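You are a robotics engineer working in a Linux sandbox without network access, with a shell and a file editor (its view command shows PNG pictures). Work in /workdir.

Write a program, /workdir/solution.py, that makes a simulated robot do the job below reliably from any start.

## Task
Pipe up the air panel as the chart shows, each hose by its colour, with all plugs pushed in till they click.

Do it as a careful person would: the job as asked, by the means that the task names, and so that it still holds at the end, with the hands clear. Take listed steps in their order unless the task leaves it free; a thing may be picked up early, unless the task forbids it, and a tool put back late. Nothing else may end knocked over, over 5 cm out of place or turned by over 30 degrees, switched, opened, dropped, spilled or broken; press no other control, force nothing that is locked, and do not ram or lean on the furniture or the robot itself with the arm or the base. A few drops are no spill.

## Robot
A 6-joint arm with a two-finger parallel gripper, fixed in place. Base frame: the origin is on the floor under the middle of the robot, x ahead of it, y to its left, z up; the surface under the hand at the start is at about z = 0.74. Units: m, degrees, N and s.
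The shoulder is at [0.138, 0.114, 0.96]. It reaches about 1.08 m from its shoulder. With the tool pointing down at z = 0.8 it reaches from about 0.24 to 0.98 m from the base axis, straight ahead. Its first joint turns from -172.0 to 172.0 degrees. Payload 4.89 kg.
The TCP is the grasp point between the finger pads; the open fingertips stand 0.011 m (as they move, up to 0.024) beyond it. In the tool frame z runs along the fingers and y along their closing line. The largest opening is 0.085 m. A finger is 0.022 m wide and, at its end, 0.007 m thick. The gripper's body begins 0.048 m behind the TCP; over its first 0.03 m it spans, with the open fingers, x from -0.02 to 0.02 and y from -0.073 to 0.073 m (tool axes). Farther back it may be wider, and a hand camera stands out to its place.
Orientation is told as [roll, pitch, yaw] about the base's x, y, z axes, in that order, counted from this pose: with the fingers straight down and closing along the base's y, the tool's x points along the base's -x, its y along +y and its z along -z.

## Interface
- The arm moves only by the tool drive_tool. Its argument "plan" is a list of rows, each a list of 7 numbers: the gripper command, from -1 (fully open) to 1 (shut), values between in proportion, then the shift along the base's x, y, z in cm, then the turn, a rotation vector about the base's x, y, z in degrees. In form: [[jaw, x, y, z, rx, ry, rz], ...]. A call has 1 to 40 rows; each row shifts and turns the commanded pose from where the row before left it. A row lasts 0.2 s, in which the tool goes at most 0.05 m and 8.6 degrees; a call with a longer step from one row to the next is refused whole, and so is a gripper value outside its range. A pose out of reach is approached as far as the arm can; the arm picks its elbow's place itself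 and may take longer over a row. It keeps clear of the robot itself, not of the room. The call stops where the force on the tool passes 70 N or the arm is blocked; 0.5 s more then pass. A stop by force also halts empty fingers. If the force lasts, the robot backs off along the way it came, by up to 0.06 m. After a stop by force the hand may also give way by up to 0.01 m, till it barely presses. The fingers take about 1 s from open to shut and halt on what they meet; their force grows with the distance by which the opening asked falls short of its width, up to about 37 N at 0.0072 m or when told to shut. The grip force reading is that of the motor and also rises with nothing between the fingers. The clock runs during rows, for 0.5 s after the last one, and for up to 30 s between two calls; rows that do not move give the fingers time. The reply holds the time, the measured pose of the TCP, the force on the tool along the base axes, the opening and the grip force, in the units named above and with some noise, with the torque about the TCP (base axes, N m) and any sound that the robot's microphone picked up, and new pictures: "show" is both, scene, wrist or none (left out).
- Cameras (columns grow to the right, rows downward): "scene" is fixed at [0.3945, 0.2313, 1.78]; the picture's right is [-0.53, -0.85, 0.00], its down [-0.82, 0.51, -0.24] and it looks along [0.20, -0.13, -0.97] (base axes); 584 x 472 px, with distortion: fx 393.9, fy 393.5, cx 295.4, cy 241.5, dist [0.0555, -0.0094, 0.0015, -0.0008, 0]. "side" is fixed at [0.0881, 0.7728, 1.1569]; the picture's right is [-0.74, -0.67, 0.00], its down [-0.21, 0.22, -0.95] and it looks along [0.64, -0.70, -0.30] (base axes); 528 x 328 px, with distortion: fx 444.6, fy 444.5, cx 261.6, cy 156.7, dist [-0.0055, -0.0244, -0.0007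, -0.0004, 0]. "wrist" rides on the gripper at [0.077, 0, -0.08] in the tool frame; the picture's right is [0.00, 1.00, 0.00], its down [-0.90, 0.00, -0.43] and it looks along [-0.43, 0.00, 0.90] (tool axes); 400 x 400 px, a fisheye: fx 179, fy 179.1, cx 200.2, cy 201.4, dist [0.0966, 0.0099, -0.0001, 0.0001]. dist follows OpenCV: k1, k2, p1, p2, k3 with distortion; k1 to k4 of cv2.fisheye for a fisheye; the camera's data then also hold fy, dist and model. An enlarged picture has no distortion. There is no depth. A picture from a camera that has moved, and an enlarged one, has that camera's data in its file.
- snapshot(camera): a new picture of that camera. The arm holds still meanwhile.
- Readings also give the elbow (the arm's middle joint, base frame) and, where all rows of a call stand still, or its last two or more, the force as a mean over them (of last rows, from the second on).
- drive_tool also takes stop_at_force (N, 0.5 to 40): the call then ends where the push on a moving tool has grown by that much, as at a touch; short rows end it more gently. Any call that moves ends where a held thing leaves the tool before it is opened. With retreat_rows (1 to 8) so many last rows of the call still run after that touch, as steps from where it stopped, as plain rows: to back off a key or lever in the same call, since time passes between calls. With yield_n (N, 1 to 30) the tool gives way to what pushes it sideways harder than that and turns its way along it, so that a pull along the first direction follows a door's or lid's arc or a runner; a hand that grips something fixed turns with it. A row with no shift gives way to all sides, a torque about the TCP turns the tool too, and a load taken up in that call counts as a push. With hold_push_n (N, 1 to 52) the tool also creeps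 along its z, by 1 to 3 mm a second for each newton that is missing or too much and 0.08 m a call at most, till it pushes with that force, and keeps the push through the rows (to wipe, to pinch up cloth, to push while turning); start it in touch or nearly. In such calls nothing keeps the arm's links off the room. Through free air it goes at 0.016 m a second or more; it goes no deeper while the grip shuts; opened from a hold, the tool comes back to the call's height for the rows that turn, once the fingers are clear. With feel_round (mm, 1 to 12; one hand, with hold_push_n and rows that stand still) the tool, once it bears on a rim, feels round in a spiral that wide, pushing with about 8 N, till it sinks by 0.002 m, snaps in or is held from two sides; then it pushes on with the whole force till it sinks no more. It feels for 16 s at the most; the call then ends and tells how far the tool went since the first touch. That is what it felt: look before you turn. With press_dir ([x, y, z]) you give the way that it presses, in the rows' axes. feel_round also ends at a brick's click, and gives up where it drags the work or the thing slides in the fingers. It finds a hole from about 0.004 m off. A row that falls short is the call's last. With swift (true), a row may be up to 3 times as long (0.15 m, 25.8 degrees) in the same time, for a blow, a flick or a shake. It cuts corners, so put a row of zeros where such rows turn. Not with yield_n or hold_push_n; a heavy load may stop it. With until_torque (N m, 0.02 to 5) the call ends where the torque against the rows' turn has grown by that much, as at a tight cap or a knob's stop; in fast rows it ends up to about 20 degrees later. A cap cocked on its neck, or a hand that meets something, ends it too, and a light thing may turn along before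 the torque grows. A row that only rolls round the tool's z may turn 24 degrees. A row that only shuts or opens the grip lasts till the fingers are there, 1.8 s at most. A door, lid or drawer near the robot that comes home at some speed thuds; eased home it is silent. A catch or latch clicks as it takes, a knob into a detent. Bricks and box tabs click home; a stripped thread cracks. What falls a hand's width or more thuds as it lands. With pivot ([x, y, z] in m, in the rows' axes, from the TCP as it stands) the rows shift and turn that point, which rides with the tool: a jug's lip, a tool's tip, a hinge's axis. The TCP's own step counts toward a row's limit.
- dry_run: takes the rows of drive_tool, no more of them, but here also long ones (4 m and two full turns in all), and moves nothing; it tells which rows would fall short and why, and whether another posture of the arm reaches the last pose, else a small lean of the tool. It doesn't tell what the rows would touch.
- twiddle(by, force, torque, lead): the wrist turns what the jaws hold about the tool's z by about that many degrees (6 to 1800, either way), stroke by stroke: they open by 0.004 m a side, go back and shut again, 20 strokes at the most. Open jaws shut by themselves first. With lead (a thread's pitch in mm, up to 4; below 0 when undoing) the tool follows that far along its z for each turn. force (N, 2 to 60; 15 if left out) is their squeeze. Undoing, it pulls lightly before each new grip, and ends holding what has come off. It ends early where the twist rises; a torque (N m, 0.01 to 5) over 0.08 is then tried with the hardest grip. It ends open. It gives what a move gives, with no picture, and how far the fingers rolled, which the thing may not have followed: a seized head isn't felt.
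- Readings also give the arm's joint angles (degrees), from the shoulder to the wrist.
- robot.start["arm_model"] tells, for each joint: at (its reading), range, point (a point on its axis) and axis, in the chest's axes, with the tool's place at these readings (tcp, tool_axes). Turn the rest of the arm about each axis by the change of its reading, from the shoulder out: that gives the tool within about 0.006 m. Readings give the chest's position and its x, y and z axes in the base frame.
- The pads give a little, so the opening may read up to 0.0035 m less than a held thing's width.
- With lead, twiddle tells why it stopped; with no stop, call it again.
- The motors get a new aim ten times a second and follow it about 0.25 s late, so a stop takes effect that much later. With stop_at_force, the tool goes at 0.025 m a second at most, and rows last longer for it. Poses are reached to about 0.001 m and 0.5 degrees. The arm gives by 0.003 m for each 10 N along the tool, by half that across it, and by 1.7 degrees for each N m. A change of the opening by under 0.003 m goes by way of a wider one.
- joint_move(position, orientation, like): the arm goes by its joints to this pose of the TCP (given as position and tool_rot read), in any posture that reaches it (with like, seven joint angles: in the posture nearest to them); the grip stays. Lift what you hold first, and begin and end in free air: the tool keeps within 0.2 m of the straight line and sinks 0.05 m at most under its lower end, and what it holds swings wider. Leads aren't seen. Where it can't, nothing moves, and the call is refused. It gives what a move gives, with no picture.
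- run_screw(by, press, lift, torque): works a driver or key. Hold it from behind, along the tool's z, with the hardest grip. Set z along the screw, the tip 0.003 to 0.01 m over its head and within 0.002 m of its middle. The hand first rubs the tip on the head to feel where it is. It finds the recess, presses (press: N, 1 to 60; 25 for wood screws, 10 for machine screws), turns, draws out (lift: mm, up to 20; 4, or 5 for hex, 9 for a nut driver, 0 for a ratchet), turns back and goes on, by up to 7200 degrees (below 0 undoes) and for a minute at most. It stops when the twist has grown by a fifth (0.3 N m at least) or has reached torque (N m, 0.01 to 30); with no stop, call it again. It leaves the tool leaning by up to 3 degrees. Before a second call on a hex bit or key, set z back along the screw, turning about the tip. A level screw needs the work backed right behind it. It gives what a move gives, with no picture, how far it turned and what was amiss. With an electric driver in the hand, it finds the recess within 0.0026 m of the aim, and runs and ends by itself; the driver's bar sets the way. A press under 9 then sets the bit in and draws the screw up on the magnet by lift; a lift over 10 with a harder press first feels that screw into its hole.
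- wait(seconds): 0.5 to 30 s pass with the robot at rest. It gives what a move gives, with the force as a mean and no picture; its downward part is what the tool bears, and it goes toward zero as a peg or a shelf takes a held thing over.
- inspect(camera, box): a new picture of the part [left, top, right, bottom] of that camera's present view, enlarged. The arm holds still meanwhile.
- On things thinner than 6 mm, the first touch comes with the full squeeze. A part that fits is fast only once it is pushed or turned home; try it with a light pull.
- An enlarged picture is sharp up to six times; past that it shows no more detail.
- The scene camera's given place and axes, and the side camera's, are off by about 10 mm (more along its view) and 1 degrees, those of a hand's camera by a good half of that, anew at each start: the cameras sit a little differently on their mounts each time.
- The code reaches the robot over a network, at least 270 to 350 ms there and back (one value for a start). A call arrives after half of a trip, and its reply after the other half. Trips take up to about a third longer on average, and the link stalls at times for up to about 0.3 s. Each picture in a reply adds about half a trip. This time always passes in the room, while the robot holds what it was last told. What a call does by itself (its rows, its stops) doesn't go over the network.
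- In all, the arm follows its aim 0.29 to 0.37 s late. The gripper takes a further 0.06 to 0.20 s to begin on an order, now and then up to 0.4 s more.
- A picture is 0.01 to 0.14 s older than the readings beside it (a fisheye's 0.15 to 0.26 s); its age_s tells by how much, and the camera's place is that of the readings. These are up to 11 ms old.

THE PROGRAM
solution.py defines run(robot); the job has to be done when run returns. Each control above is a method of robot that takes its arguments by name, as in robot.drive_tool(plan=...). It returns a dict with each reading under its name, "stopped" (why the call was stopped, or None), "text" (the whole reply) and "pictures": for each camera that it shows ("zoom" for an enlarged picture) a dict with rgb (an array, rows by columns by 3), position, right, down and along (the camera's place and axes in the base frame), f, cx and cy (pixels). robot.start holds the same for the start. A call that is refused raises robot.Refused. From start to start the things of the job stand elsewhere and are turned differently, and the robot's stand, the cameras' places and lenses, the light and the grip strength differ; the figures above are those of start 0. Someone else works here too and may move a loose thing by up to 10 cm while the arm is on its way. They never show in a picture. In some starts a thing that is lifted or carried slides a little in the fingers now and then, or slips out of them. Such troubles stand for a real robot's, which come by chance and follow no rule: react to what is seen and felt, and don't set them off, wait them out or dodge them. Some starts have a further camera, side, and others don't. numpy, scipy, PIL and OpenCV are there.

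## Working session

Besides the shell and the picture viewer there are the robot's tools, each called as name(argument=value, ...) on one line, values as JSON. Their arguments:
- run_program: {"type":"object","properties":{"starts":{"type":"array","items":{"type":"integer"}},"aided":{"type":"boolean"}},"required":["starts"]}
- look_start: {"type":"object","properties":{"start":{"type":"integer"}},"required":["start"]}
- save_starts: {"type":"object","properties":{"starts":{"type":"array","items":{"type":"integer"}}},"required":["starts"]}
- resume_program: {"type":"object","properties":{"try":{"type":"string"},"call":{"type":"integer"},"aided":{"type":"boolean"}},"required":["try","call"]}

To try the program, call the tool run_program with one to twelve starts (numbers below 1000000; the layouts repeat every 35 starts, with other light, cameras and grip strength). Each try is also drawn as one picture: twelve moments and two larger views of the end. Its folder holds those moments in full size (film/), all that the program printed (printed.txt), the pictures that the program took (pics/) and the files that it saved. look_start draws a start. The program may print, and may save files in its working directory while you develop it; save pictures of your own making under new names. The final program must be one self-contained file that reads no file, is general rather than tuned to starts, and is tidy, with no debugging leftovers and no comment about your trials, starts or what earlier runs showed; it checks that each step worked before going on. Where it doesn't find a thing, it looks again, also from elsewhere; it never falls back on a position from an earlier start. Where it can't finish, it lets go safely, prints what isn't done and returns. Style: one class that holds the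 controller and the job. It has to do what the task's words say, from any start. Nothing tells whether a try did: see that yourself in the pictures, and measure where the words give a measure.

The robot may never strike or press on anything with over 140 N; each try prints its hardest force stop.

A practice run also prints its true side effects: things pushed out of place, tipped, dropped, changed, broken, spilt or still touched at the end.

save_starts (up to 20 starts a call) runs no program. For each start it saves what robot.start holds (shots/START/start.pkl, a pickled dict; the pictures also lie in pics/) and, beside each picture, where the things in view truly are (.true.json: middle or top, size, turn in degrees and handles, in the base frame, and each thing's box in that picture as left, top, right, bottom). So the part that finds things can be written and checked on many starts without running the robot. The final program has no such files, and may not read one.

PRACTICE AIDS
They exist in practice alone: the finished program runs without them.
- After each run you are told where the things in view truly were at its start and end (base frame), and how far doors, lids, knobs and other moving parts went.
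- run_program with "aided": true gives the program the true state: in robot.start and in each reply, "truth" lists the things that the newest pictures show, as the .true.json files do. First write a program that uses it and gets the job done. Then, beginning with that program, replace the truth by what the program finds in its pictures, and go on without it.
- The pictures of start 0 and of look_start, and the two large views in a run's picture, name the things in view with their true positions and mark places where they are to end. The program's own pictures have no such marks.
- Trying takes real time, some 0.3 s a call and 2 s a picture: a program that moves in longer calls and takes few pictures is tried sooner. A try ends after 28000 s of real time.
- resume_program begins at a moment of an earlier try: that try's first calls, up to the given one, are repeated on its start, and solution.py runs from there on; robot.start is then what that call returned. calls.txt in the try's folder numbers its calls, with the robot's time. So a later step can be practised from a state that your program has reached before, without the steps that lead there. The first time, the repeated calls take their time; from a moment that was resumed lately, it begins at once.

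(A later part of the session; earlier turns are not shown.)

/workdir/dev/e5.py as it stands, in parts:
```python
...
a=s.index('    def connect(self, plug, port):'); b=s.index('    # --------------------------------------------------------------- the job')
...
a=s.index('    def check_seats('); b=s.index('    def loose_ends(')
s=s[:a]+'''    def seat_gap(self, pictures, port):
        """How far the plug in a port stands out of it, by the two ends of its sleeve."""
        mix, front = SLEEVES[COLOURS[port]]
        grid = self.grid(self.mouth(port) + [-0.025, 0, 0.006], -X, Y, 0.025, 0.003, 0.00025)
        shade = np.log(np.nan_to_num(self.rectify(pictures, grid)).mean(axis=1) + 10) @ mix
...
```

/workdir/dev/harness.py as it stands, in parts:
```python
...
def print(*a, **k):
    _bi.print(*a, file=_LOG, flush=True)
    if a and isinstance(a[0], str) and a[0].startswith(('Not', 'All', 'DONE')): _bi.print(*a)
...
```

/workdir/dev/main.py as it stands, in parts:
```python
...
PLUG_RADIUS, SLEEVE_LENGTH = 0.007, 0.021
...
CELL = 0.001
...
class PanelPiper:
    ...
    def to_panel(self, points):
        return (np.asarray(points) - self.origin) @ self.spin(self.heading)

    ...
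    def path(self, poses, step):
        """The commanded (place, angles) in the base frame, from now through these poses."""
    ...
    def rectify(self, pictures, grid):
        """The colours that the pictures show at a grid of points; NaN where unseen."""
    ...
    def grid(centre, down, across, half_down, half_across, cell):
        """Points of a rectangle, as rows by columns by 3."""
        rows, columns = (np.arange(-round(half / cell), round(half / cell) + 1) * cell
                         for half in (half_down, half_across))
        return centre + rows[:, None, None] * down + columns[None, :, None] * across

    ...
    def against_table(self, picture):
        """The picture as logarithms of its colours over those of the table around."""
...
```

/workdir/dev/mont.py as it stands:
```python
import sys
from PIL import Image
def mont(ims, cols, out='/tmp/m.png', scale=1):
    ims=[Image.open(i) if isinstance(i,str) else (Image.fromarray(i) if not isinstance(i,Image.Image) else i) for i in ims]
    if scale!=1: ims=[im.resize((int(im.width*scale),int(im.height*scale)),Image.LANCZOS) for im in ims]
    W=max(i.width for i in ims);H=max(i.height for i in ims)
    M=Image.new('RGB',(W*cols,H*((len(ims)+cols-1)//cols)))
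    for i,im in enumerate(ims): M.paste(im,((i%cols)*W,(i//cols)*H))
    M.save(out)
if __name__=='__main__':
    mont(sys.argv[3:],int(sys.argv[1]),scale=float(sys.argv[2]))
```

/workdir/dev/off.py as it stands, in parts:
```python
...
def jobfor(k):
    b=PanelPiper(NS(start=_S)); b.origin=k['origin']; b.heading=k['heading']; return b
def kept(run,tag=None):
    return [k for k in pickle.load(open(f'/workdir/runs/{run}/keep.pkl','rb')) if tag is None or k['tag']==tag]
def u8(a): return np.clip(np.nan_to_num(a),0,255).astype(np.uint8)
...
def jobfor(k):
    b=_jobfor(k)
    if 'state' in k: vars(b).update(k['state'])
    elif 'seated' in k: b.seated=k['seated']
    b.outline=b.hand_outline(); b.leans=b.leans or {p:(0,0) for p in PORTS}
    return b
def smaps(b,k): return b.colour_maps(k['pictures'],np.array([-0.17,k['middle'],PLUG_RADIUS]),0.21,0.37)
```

```bash
cd /workdir/dev && sed -n 760,1100p main.py; cat harness.py job.py build.sh off.py ed.py
```

```text
            if "snap" in str(self.reply.get("heard")):
                self.seated.add(port)
                return True
        self.move(pose(0.06, 0.01), step=0.01)
        return False

    def set_down(self, place, heading, grip):
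        """Lays the plug in the hand, if there still is one, on the table and lets go."""
        pose = self.holding_pose(place, heading, grip)
        if self.holds_plug():
            print("put back")  #DEV
            here, angles = self.present_pose()
            above = self.withdrawn(pose, CARRY_HEIGHT - place[2])
            self.move((np.r_[min(here[0], -0.06), here[1], above[0][2]], angles), above, pose,
                      step=0.005, stop_at_force=6)
        self.let_go()

    def free_spot(self, maps, port, grip):
        """The roomiest place in front of a port at which the hand can lay a plug down; or None."""
        spots = self.grid(np.array([-0.11, PORTS[port], PLUG_RADIUS + 0.002]), X, Y, 0.04, 0.03, 0.01).reshape(-1, 3)
        room = self.sample(maps, ndimage.distance_transform_edt(maps["things"] < 0.5), spots[:, :2])
        return next((spot for spot in spots[np.argsort(-room)] if self.hand_fits(self.holding_pose(spot, 0, grip))), None)

    def connect(self, maps, close, plug, grip, port):
        """Takes a plug to a port; where it does not go in, lays it down again."""
        heading = self.wrist_heading(plug.centre, plug.heading)
        self.take(self.holding_pose(plug.centre, heading, grip), PLUG_OPENING)
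        if not self.holds_plug():
            self.let_go()
            return
        grip = self.grip_as_taken(plug.centre, heading, grip)
        self.peek('grasp', grip, port=port)  #DEV
        # A plug whose nose lies under a hose is drawn out before it is lifted.
        places = [plug.centre + 0.002 * Z]
        behind = places[0] - 0.035 * self.spin(heading) @ X
        if (self.clutter(close, plug.centre, heading, (10, 36), (9, 15)) > 0.02 and behind[0] > TABLE_EDGE + 0.015
                and self.hand_fits(self.holding_pose(behind, heading, grip))):
            print("retreat")  #DEV
            places.append(behind)
        route = [self.holding_pose(place, heading, grip) for place in places]
        route.append(self.withdrawn(route[-1], CARRY_HEIGHT - PLUG_RADIUS))
        leaning = grip._replace(roll=self.leans[port][1])
        route += [self.holding_pose(self.mouth(port) - back * X + up * Z, 0, leaning)
                  for back, up in ((0.08, CARRY_HEIGHT - PORT_HEIGHT), (0.055, 0.008))]
        if not self.move(*route, step=0.02, stop_at_force=6):
            self.set_down(places[-1], heading, grip)
        elif self.plug_in(port, leaning):
            self.note_move(plug, self.mouth(port) - COLLAR * X)
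            self.let_go()
        elif (spot := self.free_spot(maps, port, grip)) is None:
            self.set_down(places[-1], heading, grip)
        else:
            self.note_move(plug, spot)
            self.set_down(spot, 0, grip)

    def advance(self, maps, end, port):
        """Takes a plug to its port or, if it has none yet or offers no hold, into the open."""
        plug = end.plug
        if port and plug.score and self.mishaps_at(plug.centre) < 2:
            close = self.look_closely(plug.centre, plug.heading)
            seen = self.fit_plug(close, self.layers(close, plug.colour), plug.colour, plug.centre,
                                 plug.heading + np.arange(-14, 15, 2), 0.009)
            print("hover", np.round(seen.centre - plug.centre, 4), seen.heading - plug.heading, round(seen.score, 2))  #DEV
            if seen.score < 0.7:
                print("unseen")  #DEV
                self.mishaps.append(plug.centre)
                return
            grip = self.plan_grip(close, seen, self.leans[port][0])
            print("grip", grip)  #DEV
            if grip:
                self.connect(maps, close, seen, grip, port)
                return
        self.clear_plug(maps, end, 0.09 if port else 0.16)

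    def press_home(self, port, gap):
        """Pushes a plug that has been drawn some way out of its port back in."""
        grip = Grip(-0.002, 0.008, *self.leans[port])
        self.mishaps.append(self.mouth(port))
        self.take(self.holding_pose(self.mouth(port) - (COLLAR + gap) * X, 0, grip), PLUG_OPENING)
        if self.holds_plug():
            self.move(self.holding_pose(self.mouth(port) - (COLLAR - 0.009) * X, 0, grip), step=0.002, stop_at_force=17)
        elif gap > 0.004:
            self.seated.remove(port)
        self.let_go()

    # --------------------------------------------------------------- the job

    def survey(self, middle):
        """Pictures of one half of the table."""
        self.place_camera(np.array([-0.19, middle, 0.38]), [0, 0, 0])
        pictures = [self.look(self.grid(np.array([-0.14, middle + side, 0.0]), X, Y, 0.18, 0.18, 0.18))
                    for side in (-0.175, 0.175)]
        keep('survey', self, pictures=pictures, middle=middle)  #DEV
        return pictures

    def seat_gap(self, pictures, port):
        """How far the plug in a port stands out of it, by the two ends of its sleeve."""
        mix, front = SLEEVES[COLOURS[port]]
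        grid = self.grid(self.mouth(port) + [-0.025, 0, 0.006], -X, Y, 0.025, 0.003, 0.00025)
        shade = np.log(np.nan_to_num(self.rectify(pictures, grid)).mean(axis=1) + 10) @ mix
        slope = ndimage.gaussian_filter1d(shade, 3, order=1)
        gaps = np.arange(-0.003, 0.012, 0.00025)
        rise, fall = (np.interp(gaps + back, -grid[:, 0, 0], slope) for back in (front, front + SLEEVE_LENGTH))
        return gaps[np.argmax(rise - fall)]

    def check_seats(self, pictures, middle, ports):
        """Strikes off the ports whose plug has come out; gives the gaps of those that are not fully home."""
        maps = self.colour_maps(pictures, np.array([-0.03, middle, PORT_HEIGHT]), 0.04, 0.37)
        gaps = {}
        for port in self.seated.intersection(ports):
            gap = self.seat_gap(pictures, port)
            centre = self.mouth(port)[:2] - (COLLAR + gap) * X[:2]
            shown = np.mean([self.patch(maps, maps[COLOURS[port]], centre, 0, (-6, 0), side) for side in ((-5, -3), (3, 5))])
            if shown < 0.3:
                print("seat lost", port, round(shown, 2), round(gap, 4))  #DEV
                self.seated.remove(port)
            elif gap > 0.0016 and self.mishaps_at(self.mouth(port)) < 4:
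                print("seat gap", port, round(shown, 2), round(gap, 4))  #DEV
                gaps[port] = gap
        return gaps

    def loose_ends(self, maps, colour):
        """The loose ends of the hoses of a colour.

        The goals of each are the ports that it may surely go to, and whether its hose would then loop.
        """
        mate = {a: b for hose in CHART[colour] for a, b in (hose, hose[::-1])}
        ends, ports, ways = self.find_ends(maps, colour)
        print(colour, [(port or np.round(p.centre[:2], 3).tolist(), round(p.heading), round(p.score, 2)) for p, port in zip(ends, ports)])  #DEV
        if not ends:
            return []
        loose = [end for end, port in enumerate(ports) if not port]
        free = [port for port in mate if port not in ports]
        # A hose that is loose at both ends goes to its cylinder first, and to its valve after.
        first = [port for port in free if mate[port] in free and not port.isdigit()]
        readings = []
        for cost, partners in self.pair_up(ends, ways):
            wanted = [mate.get(ports[partner]) for partner in partners]
            if all(want in ([None, port] if port else [None, *free]) for want, port in zip(wanted, ports)):
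                readings.append((cost, partners, {(end, port) for end in loose for port in free
                                                  if port == wanted[end] or not wanted[end] and port in first}))
        print("ways", [(round(c, 1), w) for c, w, _ in readings])  #DEV
        least, partners, _ = readings[0]
        sure = set.intersection(*(moves for cost, _, moves in readings if cost < least + 8))
        found = []
        for end in loose:
            plug, partner = ends[end], partners[end]
            way = ways[end][partner]
            if ways[partner][end].cost < way.cost:
                way = Way(0, ways[partner][end].points[::-1], ways[partner][end].headings[::-1] + 180)
            bend = way.headings[-1] - way.headings[0] + plug.heading - ends[partner].heading
            goals = {port: not ports[partner] and (bend > 0) != (PORTS[port] > PORTS[mate[port]])
                     for other, port in sure if other == end}
            found.append(LooseEnd(plug, way, ends[partner].centre if ports[partner] else None, goals))
        return found

    def in_the_way(self, port, plug):
        """Whether the hose from a port would come to arch over a plug."""
        hose = CHART[COLOURS[port]][0]
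        closes_bow = COLOURS[port] in ("red", "white") and self.seated.intersection(hose)
        places = [PORTS.get(end, AIR_OUTLET[1]) for end in (hose if closes_bow else [port])]
        return plug.centre[0] > -0.135 and min(places) - 0.028 < plug.centre[1] < max(places) + 0.028

    def choose_step(self, maps, ends, due, in_vain):
        """The best next step: a loose end, and the port to take it to or None to move it into the open."""
        steps = []
        for end in ends:
            mishaps = self.mishaps_at(end.plug.centre)
            clearing = 0.2 + 0.25 * in_vain + mishaps
            if end.plug.centre[0] < TABLE_EDGE + 0.028:
                steps.append((clearing - 2, end, None))
            if not end.goals:
                steps.append((clearing + 12, end, None))
            for port in set(end.goals).intersection(due):
                # The hose nearer to the panel takes the inner ports.
                nearness = 1 - end.plug.centre[0] / TABLE_EDGE
                rank = due.index(port) + 0.6 * end.goals[port] + 0.55 * (
                    nearness if port in ("STOP OUT", "LIFT DOWN") else 1 - nearness)
                for other in ends:
                    if other is not end and self.in_the_way(port, other.plug):
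                        steps.append((rank + 3.9 + 0.25 * in_vain + self.mishaps_at(other.plug.centre), other, None))
                        rank += 4.5
                ready = mishaps < 2 and self.plan_grip(maps, end.plug, self.leans[port][0])
                steps.append((rank + (mishaps if ready else clearing), end, port))
        return min(steps, key=lambda step: step[0], default=(0, None, None))[1:]

    def work_on(self, half, due):
        """Fills the ports of one half that are due; True if a first look shows them all filled."""
        in_vain = 0
        for count in range(20):
            middle = half.middle + (0, 0.07, -0.07)[in_vain // 2 % 3]
            pictures = self.survey(middle)
            gaps = self.check_seats(pictures, middle, half.ports)
            for port, gap in gaps.items():
                self.press_home(port, gap)
            if gaps:
                continue
            if self.seated.issuperset(due):
                return count == 0
            maps = self.colour_maps(pictures, np.array([-0.17, middle, PLUG_RADIUS]), 0.21, 0.37)
            colours = sorted({COLOURS[port] for port in half.ports if port not in self.seated})
            ends = [end for colour in colours for end in self.loose_ends(maps, colour)]
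            end, port = self.choose_step(maps, ends, due, in_vain)
            print("-->", end and end.plug, port)  #DEV
            if end:
                self.advance(maps, end, port)
            in_vain = 0 if port in self.seated else in_vain + 1
            if end and in_vain:
                self.mishaps.append(end.plug.centre)
            if in_vain == 7:
                break
        return False

    def fill_ports(self):
        """Works through the stages, until a last look at both halves shows every plug in its port."""
        for half, due in STAGES:
            if self.work_on(half, due) and self.seated.issuperset(PORTS):
                return

    def pipe_up(self):
        """Does the job, and tells what is left undone."""
        try:
            self.set_opening(PLUG_OPENING)
            if self.find_panel():
                self.leans = {port: self.lean_for(port) for port in PORTS}
                self.fill_ports()
        except self.robot.Refused as refusal:
            print(f"A call was refused: {refusal}")
            here, angles = self.present_pose()
            if self.jaw > 0.99:
                self.move((np.r_[here[:2], FINGERTIP], angles), step=0.005, stop_at_force=6)
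            self.let_go()
        missing = [port for port in PORTS if port not in self.seated]
        print(f"Not done: no hose in {', '.join(missing)}." if missing else "All hoses are plugged in.")


# ---- development harness
import copy as _copy, base64 as _b64, pickle as _pickle, traceback as _tb, builtins as _bi
_LOG = open('log.txt', 'w'); KEEP = []
def print(*a, **k):
    _bi.print(*a, file=_LOG, flush=True)
    if a and isinstance(a[0], str) and a[0].startswith(('Not', 'All', 'DONE')): _bi.print(*a)
def keep(tag, job, **data):
    KEEP.append(dict(tag=tag, origin=job.origin.copy(), heading=job.heading, call=job.robot.n, truths=list(job.robot.truths), state=_copy.deepcopy({k: v for k, v in vars(job).items() if k not in ('robot', 'reply', 'lens')}), **data))
class _Logged:
    def __init__(s, robot): s._r = robot; s.start = robot.start; s.Refused = robot.Refused; s.n = 0; s.truth = None; s.truths = []
    def __getattr__(s, name):
        def call(**kw):
            r = getattr(s._r, name)(**kw); s.n += 1; s.truth = r.get('truth'); s.truths = (s.truths + [s.truth])[-2:]
            if name == 'drive_tool':
                extra = [l for l in r['text'].split('\n') if not l.startswith(('t:','position','tool_rot','force:','torque','opening','grip_force','joint','elbow','chest','mean','hardest','stops so'))]
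                print(f"   #{s.n} t{r['t']} n{len(kw['plan'])} p{r['position']} r{r['tool_rot']} F{r['force']} o{r['opening']} e{r['joint angles'][3]}", str(extra or '')[:200])
            elif name != 'dry_run' or 'short' in r['text']: print(f"   #{s.n} {name}", r['text'][:110] if name == 'dry_run' else '')
            return r
        return call
def run(robot):
    if 'RESUME' in globals():
        job = PanelPiper.__new__(PanelPiper); vars(job).update(_pickle.loads(_b64.b64decode(RESUME)))
        job.lens['rgb'] = np.zeros(job.lens['rgb'], np.uint8)
        job.robot = _Logged(robot); job.reply = robot.start; job.adopt_pose()
    else: job = PanelPiper(_Logged(robot))
    job.robot.job = job
    try: develop(job)
    except Exception:
        print(_tb.format_exc()); _bi.print(_tb.format_exc()[-600:])
    finally: _pickle.dump(KEEP, open('keep.pkl', 'wb'))
def develop(job):
    job.pipe_up()
#!/bin/bash
cd /workdir; cat dev/main.py dev/harness.py ${1:-dev/job.py} > solution.py; python3 -m py_compile solution.py
import sys,pickle,glob,time; sys.path.insert(0,'/workdir/dev')
from main import *
from mont import mont
from types import SimpleNamespace as NS
_S=pickle.load(open('/workdir/shots/0/start.pkl','rb'))
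def jobfor(k):
    b=PanelPiper(NS(start=_S)); b.origin=k['origin']; b.heading=k['heading']; return b
def kept(run,tag=None):
    return [k for k in pickle.load(open(f'/workdir/runs/{run}/keep.pkl','rb')) if tag is None or k['tag']==tag]
def u8(a): return np.clip(np.nan_to_num(a),0,255).astype(np.uint8)
import json
def truth_plugs(s,b):
    d=json.load(open(f'/workdir/shots/{s}/pics/000_scene.true.json'))
    return [(t['name'].split()[0], b.to_panel(np.array(t['centre']))) for t in d['things'] if t['name'].endswith('plug')]
import main as _m
_m.keep=lambda *a,**k:None
_jobfor=jobfor
def jobfor(k):
    b=_jobfor(k)
    if 'state' in k: vars(b).update(k['state'])
    elif 'seated' in k: b.seated=k['seated']
    b.outline=b.hand_outline(); b.leans=b.leans or {p:(0,0) for p in PORTS}
    return b
def smaps(b,k): return b.colour_maps(k['pictures'],np.array([-0.17,k['middle'],PLUG_RADIUS]),0.21,0.37)
class Ed:
    def __init__(s,p='main.py'): s.p=p; s.s=open(p).read()
    def sub(s,a,b):
        assert s.s.count(a)==1,(s.s.count(a),a); s.s=s.s.replace(a,b)
    def span(s,a,b,new):
        assert s.s.count(a)==1,(s.s.count(a),a); i=s.s.index(a); j=s.s.index(b,i) if b else len(s.s); s.s=s.s[:i]+new+s.s[j:]
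    def save(s): open(s.p,'w').write(s.s)
```

```bash
cd /workdir/dev && cat an.py sv.py lg.sh; ls ../runs | tail -30; ./lg.sh 021_start64 | head -150
```

```text
# an.py PREFIX : one line per run of events; lower case = tug etc.
import sys,glob,re
for d in sorted(sum((glob.glob(f'/workdir/runs/{p}*') for p in sys.argv[1:]),[])):
    ev=[]; call=0
    for l in open(d+'/log.txt'):
        m=re.match(r'   #(\d+)',l)
        if m:
            call=int(m.group(1))
            h=re.search(r"heard: ([^']*)'",l)
            if h and h.group(1)!='snap': ev.append(f'!{h.group(1)}@{call}')
            for w,t in (('leant','!LEANT'),('left the tool','!slip'),('out of reach','!reach'),('blocked','!BLOCK')):
                if w in l: ev.append(f'{t}@{call}')
            if 'stopped in row' in l and not h and 'as much as was asked' in l: ev.append(f'stop@{call}')
        elif l.startswith('-->'):
            m=re.search(r"colour='(\w+)'.*\)\) (.*)|--> (None)|colour='(\w+)'.*\) (.*)",l); port=l.rsplit(') ',1)[-1].strip()
            ev.append('|'+(port.replace('STOP ','').replace('LIFT ','') if port!='None' and 'colour' in l else '('+(re.search(r"colour='(\w+)'",l).group(1) if 'colour' in l else 'none')+')'))
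        elif l.startswith('tug'): ev.append(f'tug{l.split()[1]}@{call}')
        elif l.startswith(('unseen','put back','seat','Not','Trace','A call')): ev.append(l.strip()[:40].replace(' ','_')+f'@{call}')
    print(d[14:],' '.join(ev).replace(' |','|'))
# sv.py run tag [call numbers (nearest at or after)] : montage of kept pictures; RUN:call picks another run
from off import *
run,tag=sys.argv[1:3]; ks=kept(run,tag)
if len(sys.argv)>3:
    pick=[]
    for a in sys.argv[3:]:
        if ':' in a: run,a=a.split(':'); ks=kept(run,tag)
        pick.append((run,ks[int(a[1:])] if a[0]=='i' else next((k for k in ks if k['call']>=int(a)),ks[-1])))
else: pick=[(run,k) for k in ks]
out=[]
for run,k in pick:
    b=jobfor(k)
    if tag=='survey':
        g=b.grid(np.array([-0.14,k['middle'],0.007]),-X,-Y,0.17,0.3,0.001 if len(pick)<=4 else 0.0012 if len(pick)<=9 else 0.0016); im=u8(b.rectify(k['pictures'],g))
    else: im=cv2.resize(k['pictures'][0]['rgb'],(300,300))
    im=np.ascontiguousarray(im); cv2.putText(im,f"{run[9:]}#{k['call']} {k.get('port','')}",(5,im.shape[0]-8),0,0.5,(255,255,0),1); out.append(im)
mont(out,(2 if len(pick)<=4 else 3 if len(pick)<=9 else 4) if tag=='survey' else 5,out=f'/tmp/{tag}.png')
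#!/bin/bash
# compact log: decisions + calls that stopped / heard (clean snaps, hovers and plug lists hidden unless $3)
grep -vE "^   d |^   #[0-9]+ (inspect|dry_run|t.* e[0-9.]+ $)" /workdir/runs/$1/log.txt | grep -vE "${3:-^(black|blue|white|red|ways|hover|calib)|^grip Grip|heard: snap}" | sed -e 's/np.float64(\([^)]*\))/\1/g' -e 's/Plug(colour=//; s/centre=array//; s/, score=/ s/; s/heading=//; s/, *0.007\]/]/' -e 's/the force on the tool changed by as much.*/force/' -e 's/\(\.[0-9]\{3\}\)[0-9]*/\1/g' -e 's/ r\[[^]]*\]//; s/ e[0-9.]* / /' | cut -c1-${2:-150}
017_start2
017_start3
017_start4
017_start5
017_start6
017_start7
017_start8
017_start9
018_start3
019_start2
020_start12
020_start14
020_start15
020_start16
020_start17
020_start19
020_start20
020_start21
020_start22
020_start23
021_start49
021_start59
021_start61
021_start62
021_start63
021_start64
021_start65
021_start67
021_start68
021_start69
--> 'black', ([-0.071,  0.056]), -84.0 snp.float32(1.009)) STOP IN
retreat
--> 'black', ([-0.124,  0.086]), -74.0 snp.float32(1.021)) None
tug 2 [-0.131  0.112  0.   ] -73 (0, 0) -> [-0.171  0.112] plug to [-0.164  0.086] 0.066
--> 'black', ([-0.265,  0.063]), -98.0 snp.float32(0.983)) None
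tug 2 [-0.262  0.092  0.   ] 83 (0, 0) -> [-0.232  0.042] plug to [-0.235  0.013] 0.064
--> 'black', ([-0.205,  0.038]), -98.0 snp.float32(0.930)) STOP OUT
--> 'red', ([-0.055, -0.036]), -78.0 snp.float32(0.762)) P
--> 'blue', ([-0.062, -0.226]), 96.0 snp.float32(0.944)) LIFT UP
--> 'blue', ([-0.197, -0.28 ]), 96.0 snp.float32(1.052)) LIFT DOWN
--> 'blue', ([-0.116, -0.275]), 72.0 snp.float32(1.057)) 5
--> 'white', ([-0.13 , -0.101]), 90.0 snp.float32(0.902)) VAC
unseen
--> 'blue', ([-0.258, -0.279]), 82.0 snp.float32(1.050)) 3
--> 'white', ([-0.186, -0.1  ]), 92.0 snp.float32(0.909)) VAC
--> 'white', ([-0.079, -0.169]), 56.0 snp.float32(0.908)) 4
grip None
tug 10 [-0.12  -0.216  0.   ] 47 (0, 0) -> [-0.18  -0.246] plug to [-0.138 -0.2  ] 0.056
--> 'white', ([-0.078, -0.168]), 56.0 snp.float32(0.926)) 4
grip None
tug 2 [-0.096 -0.193  0.   ] 51 (0, 0) -> [-0.136 -0.163] plug to [-0.118 -0.138] 0.065
--> 'white', ([-0.12 , -0.149]), 82.0 snp.float32(1.018)) 4
grip None
tug 7 [-0.131 -0.199  0.   ] 76 (0, 0) -> [-0.161 -0.199] plug to [-0.15  -0.149] 0.067
   #210 t560.1 n21 p[0.702, 0.061, 0.770] F[2.5, 1.5, 0.7] o0.003 ["stopped in row 4: force
seat gap 3 0.81 0.001
   #220 t580.3 n8 p[0.816, 0.148, 0.796] F[-1.5, -0.7, 0.2] o0.013 ["stopped in row 5: force
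--> 'white', ([-0.111, -0.159]), 80.0 snp.float32(1.017)) 4
grip None
tug 3 [-0.119 -0.193  0.   ] 70 (0, 0) -> [-0.149 -0.193] plug to [-0.141 -0.159] 0.067
   #234 t608.3 n20 p[0.714, 0.068, 0.770] F[2.4, 2.3, 1.5] o0.003 ["stopped in row 4: force
--> 'white', ([-0.111, -0.167]), 80.0 snp.float32(0.845)) 4
grip None
tug 5 [-0.12  -0.205  0.   ] 75 (0, 0) -> [-0.15  -0.205] plug to [-0.141 -0.167] 0.067
   #248 t637.2 n20 p[0.716, 0.059, 0.768] F[1.9, 1.9, 1.1] o0.003 ["stopped in row 3: force
--> 'white', ([-0.11 , -0.167]), 82.0 snp.float32(0.968)) 4
tug 32 [-0.127 -0.272  0.   ] 17 (0, 0) -> [-0.087 -0.322] plug to [-0.088 -0.217] 0.026
seat gap 3 0.86 0.002
   #263 t667.2 n9 p[0.814, 0.149, 0.796] F[-0.8, 0.5, 0.3] o0.013 ["stopped in row 6: force
--> 'white', ([-0.11 , -0.16 ]), 82.0 snp.float32(0.991)) 4
tug 20 [-0.145 -0.255  0.   ] 51 (0, 0) -> [-0.145 -0.295] plug to [-0.115 -0.198] 0.04
--> 'black', ([-0.183,  0.07 ]), -86.0 snp.float32(0.983)) 1
--> 'black', ([-0.238,  0.018]), -84.0 snp.float32(0.979)) 2
--> 'white', ([-0.111, -0.163]), 82.0 snp.float32(0.930)) 4
tug 2 [-0.118 -0.193  0.   ] 71 (0, 0) -> [-0.148 -0.193] plug to [-0.141 -0.163] 0.067
   #315 t799.3 n20 p[0.717, 0.070, 0.769] F[1.4, 1.1, -0.1] o0.003 ["stopped in row 4: force
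seat gap 3 0.82 0.002
   #325 t819.4 n8 p[0.815, 0.148, 0.797] F[0.0, 2.1, 0.9] o0.013 ["stopped in row 5: force
--> 'white', ([-0.117, -0.161]), 88.0 snp.float32(0.893)) 4
tug 30 [-0.139 -0.284  0.   ] 0 (0, 0) -> [-0.079 -0.344] plug to [-0.093 -0.222] 0.027
   #335 t840.3 n17 p[0.698, -0.008, 0.767] F[0.6, 0.1, 1.7] o0.010 ["stopped in row 17: force
   #340 t856.2 n8 p[0.726, 0.034, 1.039] F[-0.4, -1.1, 0.2] o0.021 ['heard: pop']
seat lost VAC 0.0 0.004
--> 'white', ([-0.09 , -0.298]), -22.0 snp.float32(0.874)) VAC
--> 'white', ([-0.125, -0.166]), 86.0 snp.float32(0.961)) 4
grip None
tug 7 [-0.132 -0.212  0.   ] 76 (0, 0) -> [-0.132 -0.182] plug to [-0.125 -0.136] 0.067
   #365 t910.3 n17 p[0.704, 0.063, 0.771] F[0.1, -0.3, 2.3] o0.010 ["stopped in row 16: force
--> 'white', ([-0.122, -0.166]), 94.0 snp.float32(1.002)) 4
tug 17 [-0.13  -0.256  0.   ] 74 (0, 0) -> [-0.14  -0.296] plug to [-0.13  -0.206] 0.049
--> 'white', ([-0.122, -0.167]), 94.0 snp.float32(0.992)) 4
tug 32 [-0.115 -0.292  0.   ] 26 (0, 0) -> [-0.055 -0.322] plug to [-0.094 -0.205] 0.03
--> 'white', ([-0.122, -0.168]), 94.0 snp.float32(0.961)) 4
tug 16 [-0.129 -0.254  0.   ] 74 (0, 0) -> [-0.149 -0.284] plug to [-0.137 -0.199] 0.052
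--> 'white', ([-0.122, -0.166]), 94.0 snp.float32(0.961)) 4
tug 30 [-0.112 -0.266  0.   ] 39 (0, 0) -> [-0.082 -0.296] plug to [-0.102 -0.198] 0.027
--> 'white', ([-0.12 , -0.165]), 94.0 snp.float32(0.956)) 4
tug 34 [-0.101 -0.257  0.   ] 29 (0, 0) -> [-0.061 -0.307] plug to [-0.087 -0.217] 0.028
--> 'white', ([-0.12 , -0.166]), 94.0 snp.float32(1.012)) 4
tug 30 [-0.112 -0.279  0.   ] 44 (0, 0) -> [-0.062 -0.309] plug to [-0.092 -0.201] 0.029
--> 'white', ([-0.031, -0.284]), 166.0 snp.float32(0.748)) 4
grip None
tug 44 [-0.059 -0.206  0.   ] 14 (0, 0) -> [-0.079 -0.286] plug to [-0.033 -0.337] -0.046
--> 'white', ([-0.121, -0.165]), 92.0 snp.float32(0.970)) 4
tug 33 [-0.102 -0.272  0.   ] 34 (0, 0) -> [-0.062 -0.302] plug to [-0.095 -0.199] 0.031
--> 'white', ([-0.119, -0.165]), 94.0 snp.float32(1.022)) 4
tug 36 [-0.101 -0.286  0.   ] 30 (0, 0) -> [-0.061 -0.316] plug to [-0.098 -0.2  ] 0.03
--> 'white', ([-0.031, -0.291]), 166.0 snp.float32(0.762)) 4
grip None
--> 'white', ([-0.097, -0.258]), 34.0 snp.float32(0.723)) 4
unseen
--> 'white', ([-0.119, -0.165]), 92.0 snp.float32(0.969)) 4
tug 5 [-0.12  -0.208  0.   ] 82 (0, 0) -> [-0.15  -0.208] plug to [-0.149 -0.165] 0.067
   #455 t1102.6 n21 p[0.713, 0.032, 0.769] F[0.9, 0.5, 0.9] o0.003 ["stopped in row 7: force
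--> 'white', ([-0.13 , -0.181]), 100.0 snp.float32(0.822)) 4
grip None
tug 38 [-0.088 -0.267  0.   ] 40 (0, 0) -> [-0.058 -0.307] plug to [-0.102 -0.222] 0.027
--> 'white', ([-0.131, -0.177]), 102.0 snp.float32(0.977)) 4
grip None
tug 43 [-0.067 -0.265  0.   ] -33 (0, 0) -> [-0.057 -0.275] plug to [-0.122 -0.188] -0.087
--> 'white', ([-0.131, -0.176]), 102.0 snp.float32(0.974)) 4
tug 28 [-0.116 -0.291  0.   ] 36 (0, 0) -> [-0.096 -0.321] plug to [-0.119 -0.208] 0.032
   #482 t1159.5 n17 p[0.716, -0.009, 0.770] F[-0.4, -0.3, 2.4] o0.011 ["stopped in row 16: force
--> 'white', ([-0.13 , -0.174]), 100.0 snp.float32(1.038)) 4
tug 39 [-0.09  -0.281  0.   ] 47 (0, 0) -> [-0.06  -0.301] plug to [-0.11  -0.199] 0.026
--> 'white', ([-0.13 , -0.174]), 100.0 snp.float32(1.029)) 4
tug 46 [-0.063 -0.276  0.   ] -36 (0, 0) -> [-0.053 -0.276] plug to [-0.125 -0.177] -0.118
   #499 t1193.9 n11 p[0.772, -0.006, 0.782] F[3.0, 0.6, -1.6] o0.003 ["stopped in row 4: force
--> 'white', ([-0.123, -0.403,  0.007     ]), 292.0 s0.0) 4
tug 2 [-0.133 -0.379  0.   ] -68 (0, 0) -> [-0.163 -0.379] plug to [-0.153 -0.404] 0.067
--> 'white', ([-0.13 , -0.177]), 98.0 snp.float32(0.822)) 4
tug 42 [-0.073 -0.253  0.   ] -36 (0, 0) -> [-0.053 -0.273] plug to [-0.111 -0.198] -0.043
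--> 'white', ([-0.13 , -0.174]), 100.0 snp.float32(0.999)) 4
tug 16 [-0.131 -0.26   0.   ] 79 (0, 0) -> [-0.151 -0.29 ] plug to [-0.145 -0.204] 0.051
Not done: no hose in 4.
```

```bash
cd /workdir/dev && python3 sv.py 021_start64 hover 145 170 185 200 228 242 310 && cp /tmp/hover.png /tmp/h1.png && python3 sv.py 021_start64 survey 140 165 180 195 222 240 305 360 400
```

```text
(no output)
```

View /tmp/survey.png

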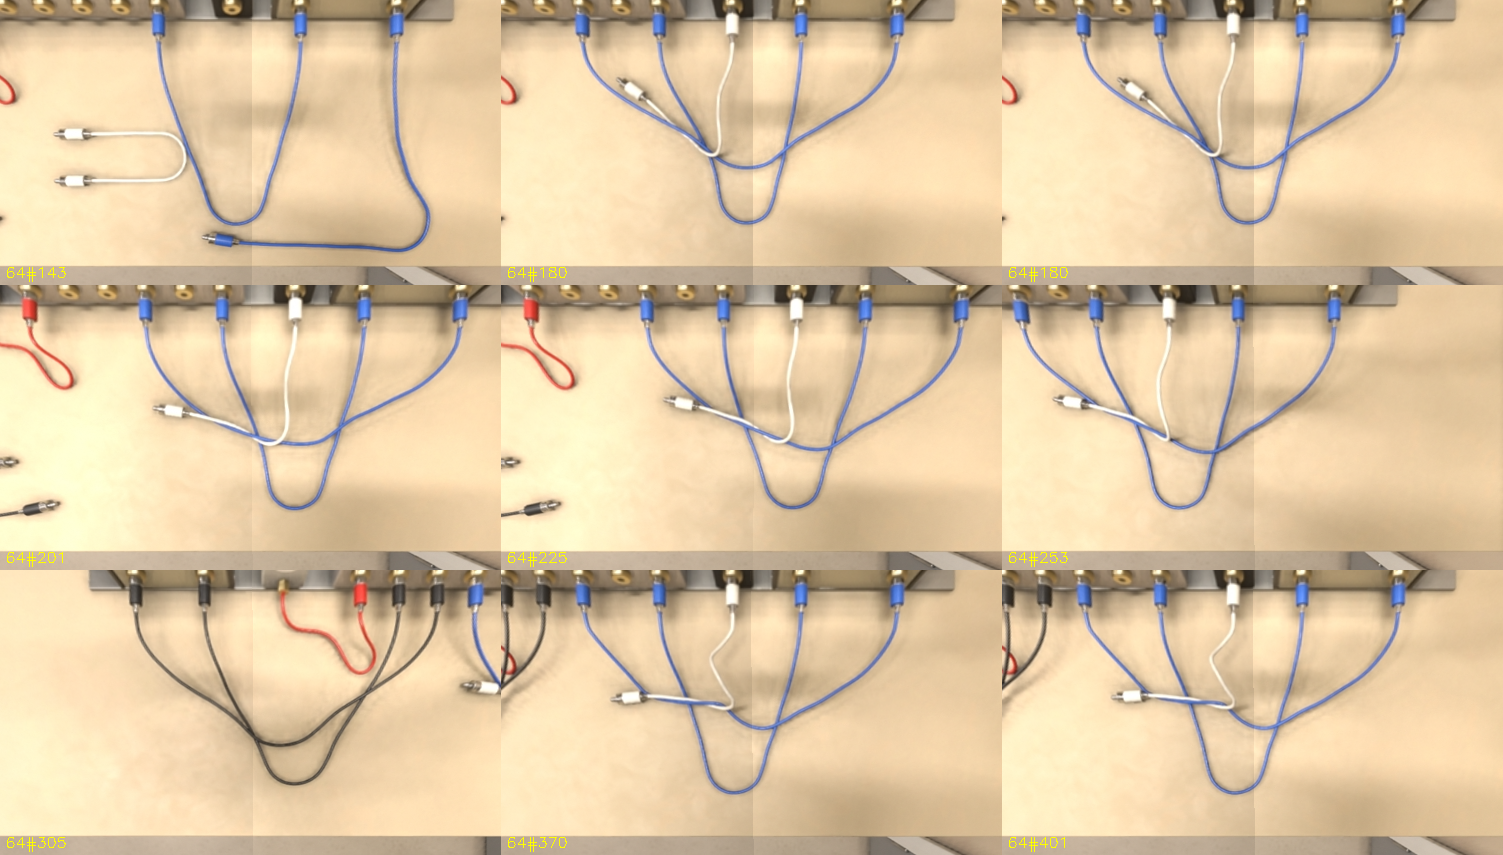

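View /tmp/h1.png

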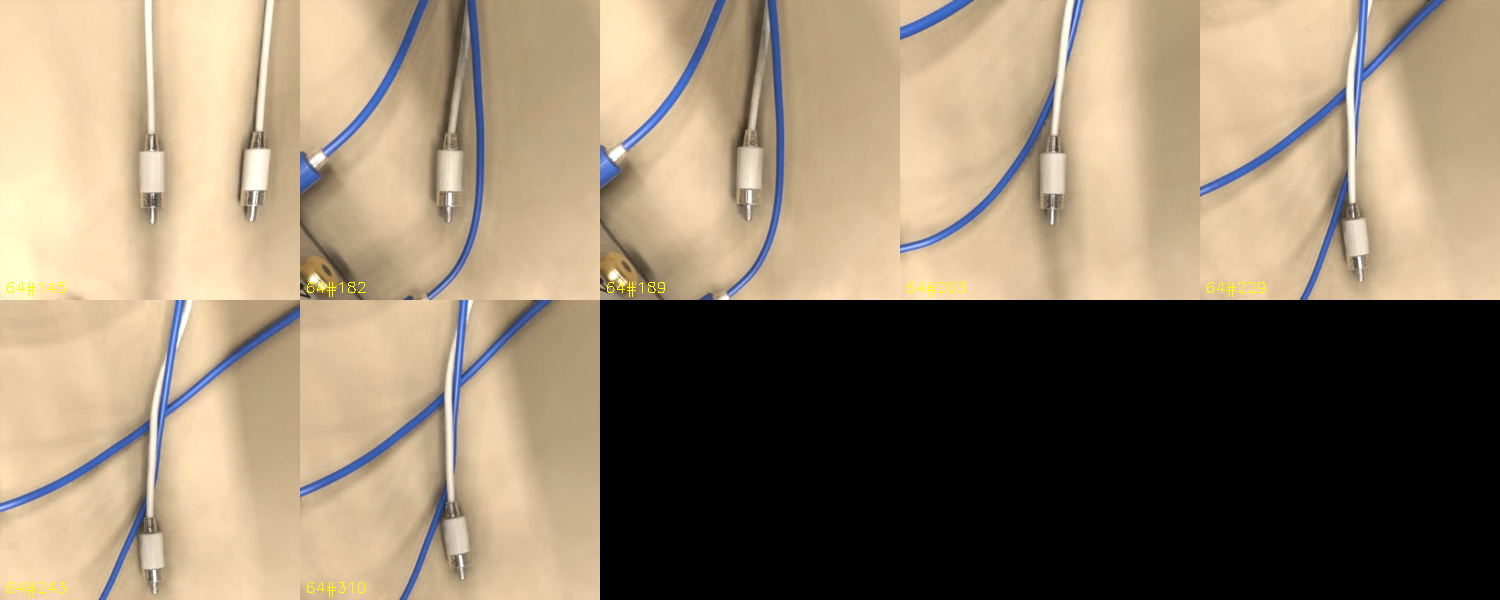

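```bash
cd /workdir/dev && grep -nE "^(black|blue|white|red|ways|hover|-->|unseen|grip)" ../runs/021_start64/log.txt | sed -e 's/np.float[0-9]*(\([^)]*\))/\1/g' | sed -n 38,64p | cut -c1-220; cat > t40.py <<'E'
from off import *
import re,os
rows=[]
for d in sorted(glob.glob('/workdir/runs/0[12]*')):
    run=os.path.basename(d)
    if run[:3] not in ('014','015','016','017','020','021'): continue
    try: ks=kept(run,'hover')
    except Exception as e: continue
    for k in ks:
        if 'state' not in k or abs(k['place'][2]-0.007)>1e-6: continue
        b=jobfor(k); tr=[t for T in k['truths'] if T for t in (T['things'] if isinstance(T,dict) else T) if t['name'].endswith('plug')]
        if not tr: continue
        t=min(tr,key=lambda t:np.linalg.norm(b.to_panel(np.array(t['centre']))[:2]-k['place'][:2]))
        c=b.to_panel(np.array(t['centre']))
        if np.linalg.norm(c[:2]-k['place'][:2])>0.012: continue
        rows.append((run,k['call'],t['name'].split()[0],k,c))
print(len(rows)); pickle.dump([r for r in rows if r[2]=='white'],open('/tmp/white_hover.pkl','wb')); pickle.dump([r for r in rows if r[2]!='white'][::3],open('/tmp/other_hover.pkl','wb'))
E
python3 t40.py
```

```text
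201:blue [('LIFT UP', 0, 1.0), ([-0.115, -0.275], 76, 1.06), ([-0.253, -0.286], 96, 1.06), ([-0.197, -0.28], 96, 1.05)]
202:ways [(21.5, (1, 0, 3, 2)), (80.7, (3, 2, 1, 0)), (116.3, (2, 3, 0, 1))]
203:white [([-0.13, -0.099], 90, 0.93), ([-0.186, -0.1], 90, 0.89)]
204:ways [(0.0, (1, 0))]
205:--> Plug(colour='blue', centre=array([-0.197, -0.28 ,  0.007]), heading=96.0, score=1.0521469) LIFT DOWN
209:hover [-0.001  0.001  0.   ] -4.0 0.96
210:grip Grip(shift=-0.002, depth=0.006, pitch=0, roll=0)
231:blue [('LIFT DOWN', 0, 1.0), ('LIFT UP', 0, 1.0), ([-0.116, -0.275], 72, 1.06), ([-0.258, -0.279], 82, 1.05)]
232:ways [(31.0, (3, 2, 1, 0)), (155.2, (2, 3, 0, 1))]
233:white [([-0.13, -0.103], 90, 0.79), ([-0.186, -0.104], 92, 0.76)]
234:ways [(0.0, (1, 0))]
235:--> Plug(colour='blue', centre=array([-0.116, -0.275,  0.007]), heading=72.0, score=1.0575154) 5
239:hover [0.001 0.001 0.   ] 2.0 0.98
240:grip Grip(shift=-0.002, depth=0.006, pitch=0, roll=0)
261:blue [('LIFT DOWN', 0, 1.0), ('5', 0, 1.0), ('LIFT UP', 0, 1.0), ([-0.258, -0.278], 80, 1.04)]
262:ways [(43.4, (3, 2, 1, 0))]
263:white [([-0.186, -0.1], 90, 0.95), ([-0.13, -0.101], 90, 0.9)]
264:ways [(0.0, (1, 0))]
265:--> Plug(colour='white', centre=array([-0.13 , -0.101,  0.007]), heading=90.0, score=0.9024613) VAC
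269:hover [-0.001 -0.004  0.   ] 0.0 0.69
270:unseen
275:blue [('LIFT DOWN', 0, 1.0), ('5', 0, 1.0), ('LIFT UP', 0, 1.0), ([-0.258, -0.279], 82, 1.05)]
276:ways [(56.1, (3, 2, 1, 0))]
277:white []
278:--> Plug(colour='blue', centre=array([-0.258, -0.279,  0.007]), heading=82.0, score=1.0508249) 3
282:hover [0.    0.001 0.   ] -2.0 1.03
283:grip Grip(shift=-0.002, depth=0.006, pitch=0, roll=0)
529
```

```bash
cd /workdir/dev && cat > t41.py <<'E'
from off import *
run=sys.argv[1]; ks=kept(run,'survey'); out=[]
for c in sys.argv[2:]:
    k=next(k for k in ks if k['call']>=int(c)); b=jobfor(k); m=smaps(b,k)
    g=b.grid(np.array([-0.17,k['middle'],PLUG_RADIUS]),X,Y,0.21,0.37,CELL)
    raw=b.rectify(k['pictures'],g); rat=np.nan_to_num(b.rectify([b.against_table(p) for p in k['pictures']],g))
    sl=np.s_[140:310,430:640]
    ims=[u8(raw),u8(np.dstack([m['white']*255]*3)),u8(np.dstack([128+600*rat[...,1]]*3)),u8(np.dstack([64+600*(rat[...,2]-rat[...,0])]*3)),u8(np.dstack([m['metal']*255]*3))]
    out+=[cv2.resize(i[sl][::-1,::-1],None,fx=1.4,fy=1.4) for i in ims]
    print(k['call'],raw[250,578],raw[225,578],rat[250,578].round(2))
mont(out,5,out='/tmp/a.png')
E
python3 t41.py 021_start64 120 142 147; cat ds.py | head -40; cat t24.py | head -50
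```

```text
127 [255. 255. 255.] [255. 242. 199.] [-0.    0.07  0.26]
143 [255. 255. 254.] [255. 237. 195.] [0.   0.09 0.28]
148 [255. 255. 255.] [255. 255. 209.] [-0.    0.02  0.21]
# labelled surveys from aided runs -> /tmp/ds.pkl : (run, call, middle, ratios, seated, [(colour, xy, z, tilt)], state)
from off import *
import os
def ratios(b,k):
    g=b.grid(np.array([-0.17,k['middle'],PLUG_RADIUS]),X,Y,0.21,0.37,CELL)
    return np.nan_to_num(b.rectify([b.against_table(p) for p in k['pictures']],g)).astype(np.float16)
def load(prefixes):
    D=[]
    for run in sorted(os.listdir('/workdir/runs')):
        if not run.startswith(prefixes): continue
        last=None
        for k in kept(run,'survey'):
            if not k['truths'][-1]: continue
            b=jobfor(k); ts={}
            for tr in k['truths']:
                for t in (tr['things'] if isinstance(tr,dict) else tr):
                    if t['name'].endswith('plug'): ts[tuple(t['centre'])]=t
            P=[(t['name'].split()[0],b.to_panel(np.array(t['centre'])),t['tilt']) for t in ts.values()]
            P=[p for p in P if p[0] in (LEFT if k['middle']>-0.1 else RIGHT).colours and not (p[1][2]>0.033 and p[1][0]>-0.02)]
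            sig=(k['middle']>-0.1,sorted(tuple(np.round(p[1][:2]/0.004)) for p in P))
            if not P or sig==last: continue
            last=sig; D.append((run,k,P))
    return D
if __name__=='__main__':
    D=load(tuple(sys.argv[1:])); print(len(D),sum(len(d[2]) for d in D)); pickle.dump(D,open('/tmp/ds.pkl','wb'))
    acc={}
    for run,k,P in D:
        b=jobfor(k); m=smaps(b,k); R=ratios(b,k).astype(np.float32)
        for c,p,t in P:
            f=b.fit_plug(m,c,p,np.arange(-180,180,6),0.007,0.001)
            if f.score<0.7 or np.linalg.norm(f.centre[:2]+0.005*b.direction(f.heading)-p[:2])>0.004: continue
            S=b.spin(f.heading); g=b.grid(f.centre,-S[:,1],S[:,0],0.016,0.044,0.001)[...,:2]
            r,gr,bl=(b.sample(m,R[...,i],g) for i in range(3)); lum=(r+gr+bl)/3
            acc.setdefault(c,[]).append([lum,bl-r,np.hypot(*np.gradient(lum))])
    rows=[]
    for c,v in acc.items():
        v=np.array(v); print(c,len(v))
        for q in (15,50,85):
            a=np.percentile(v,q,axis=0); rows.append(np.hstack([128+a[0]*128,128+a[1]*400,a[2]*1000]))
    cv2.imwrite('/tmp/a.png',cv2.resize(u8(np.vstack(rows)),None,fx=3.5,fy=3.5,interpolation=0))
# detector + planner offline on the labelled set
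from off import *
from multiprocessing import Pool
D=pickle.load(open('/tmp/ds.pkl','rb'))
def one(d):
    run,k,P=d; b=jobfor(k); b.mishaps=[]; m=smaps(b,k); o=[]
    for c in {p[0] for p in P}:
        T=[p[1][:2] for p in P if p[0]==c and p[1][0]>TABLE_EDGE]; n=sum(p not in b.seated for h in CHART[c] for p in h)
        F=b.find_plugs(m,c,n); C=[f.centre[:2]+0.005*b.direction(f.heading) for f in F]
        for t in T:
            e=min([np.linalg.norm(t-q) for q in C],default=1)
            if e>0.006: o.append((run[4:],k['call'],c,t.round(3).tolist(),round(e,3),[(f.centre[:2].round(2).tolist(),round(float(f.score),2)) for f in F if all(np.linalg.norm(f.centre[:2]-t2)>0.011 for t2 in T)]))
    return o
if __name__=='__main__':
    for o in Pool(2).map(one,D):
        for x in o:
            if not (x[0]=='start18' and x[3][0]>-0.02): print(*x)
    b=jobfor(D[0][1])
    for o in ((0.887,0.325),(0.837,0.375),(0.787,0.425),(0.887,0.275),(0.837,0.325)):
        b.origin=np.r_[o,0.74]; print(o,{p:b.lean_for(p) for p in PORTS if b.lean_for(p)!=(0,0)})
```

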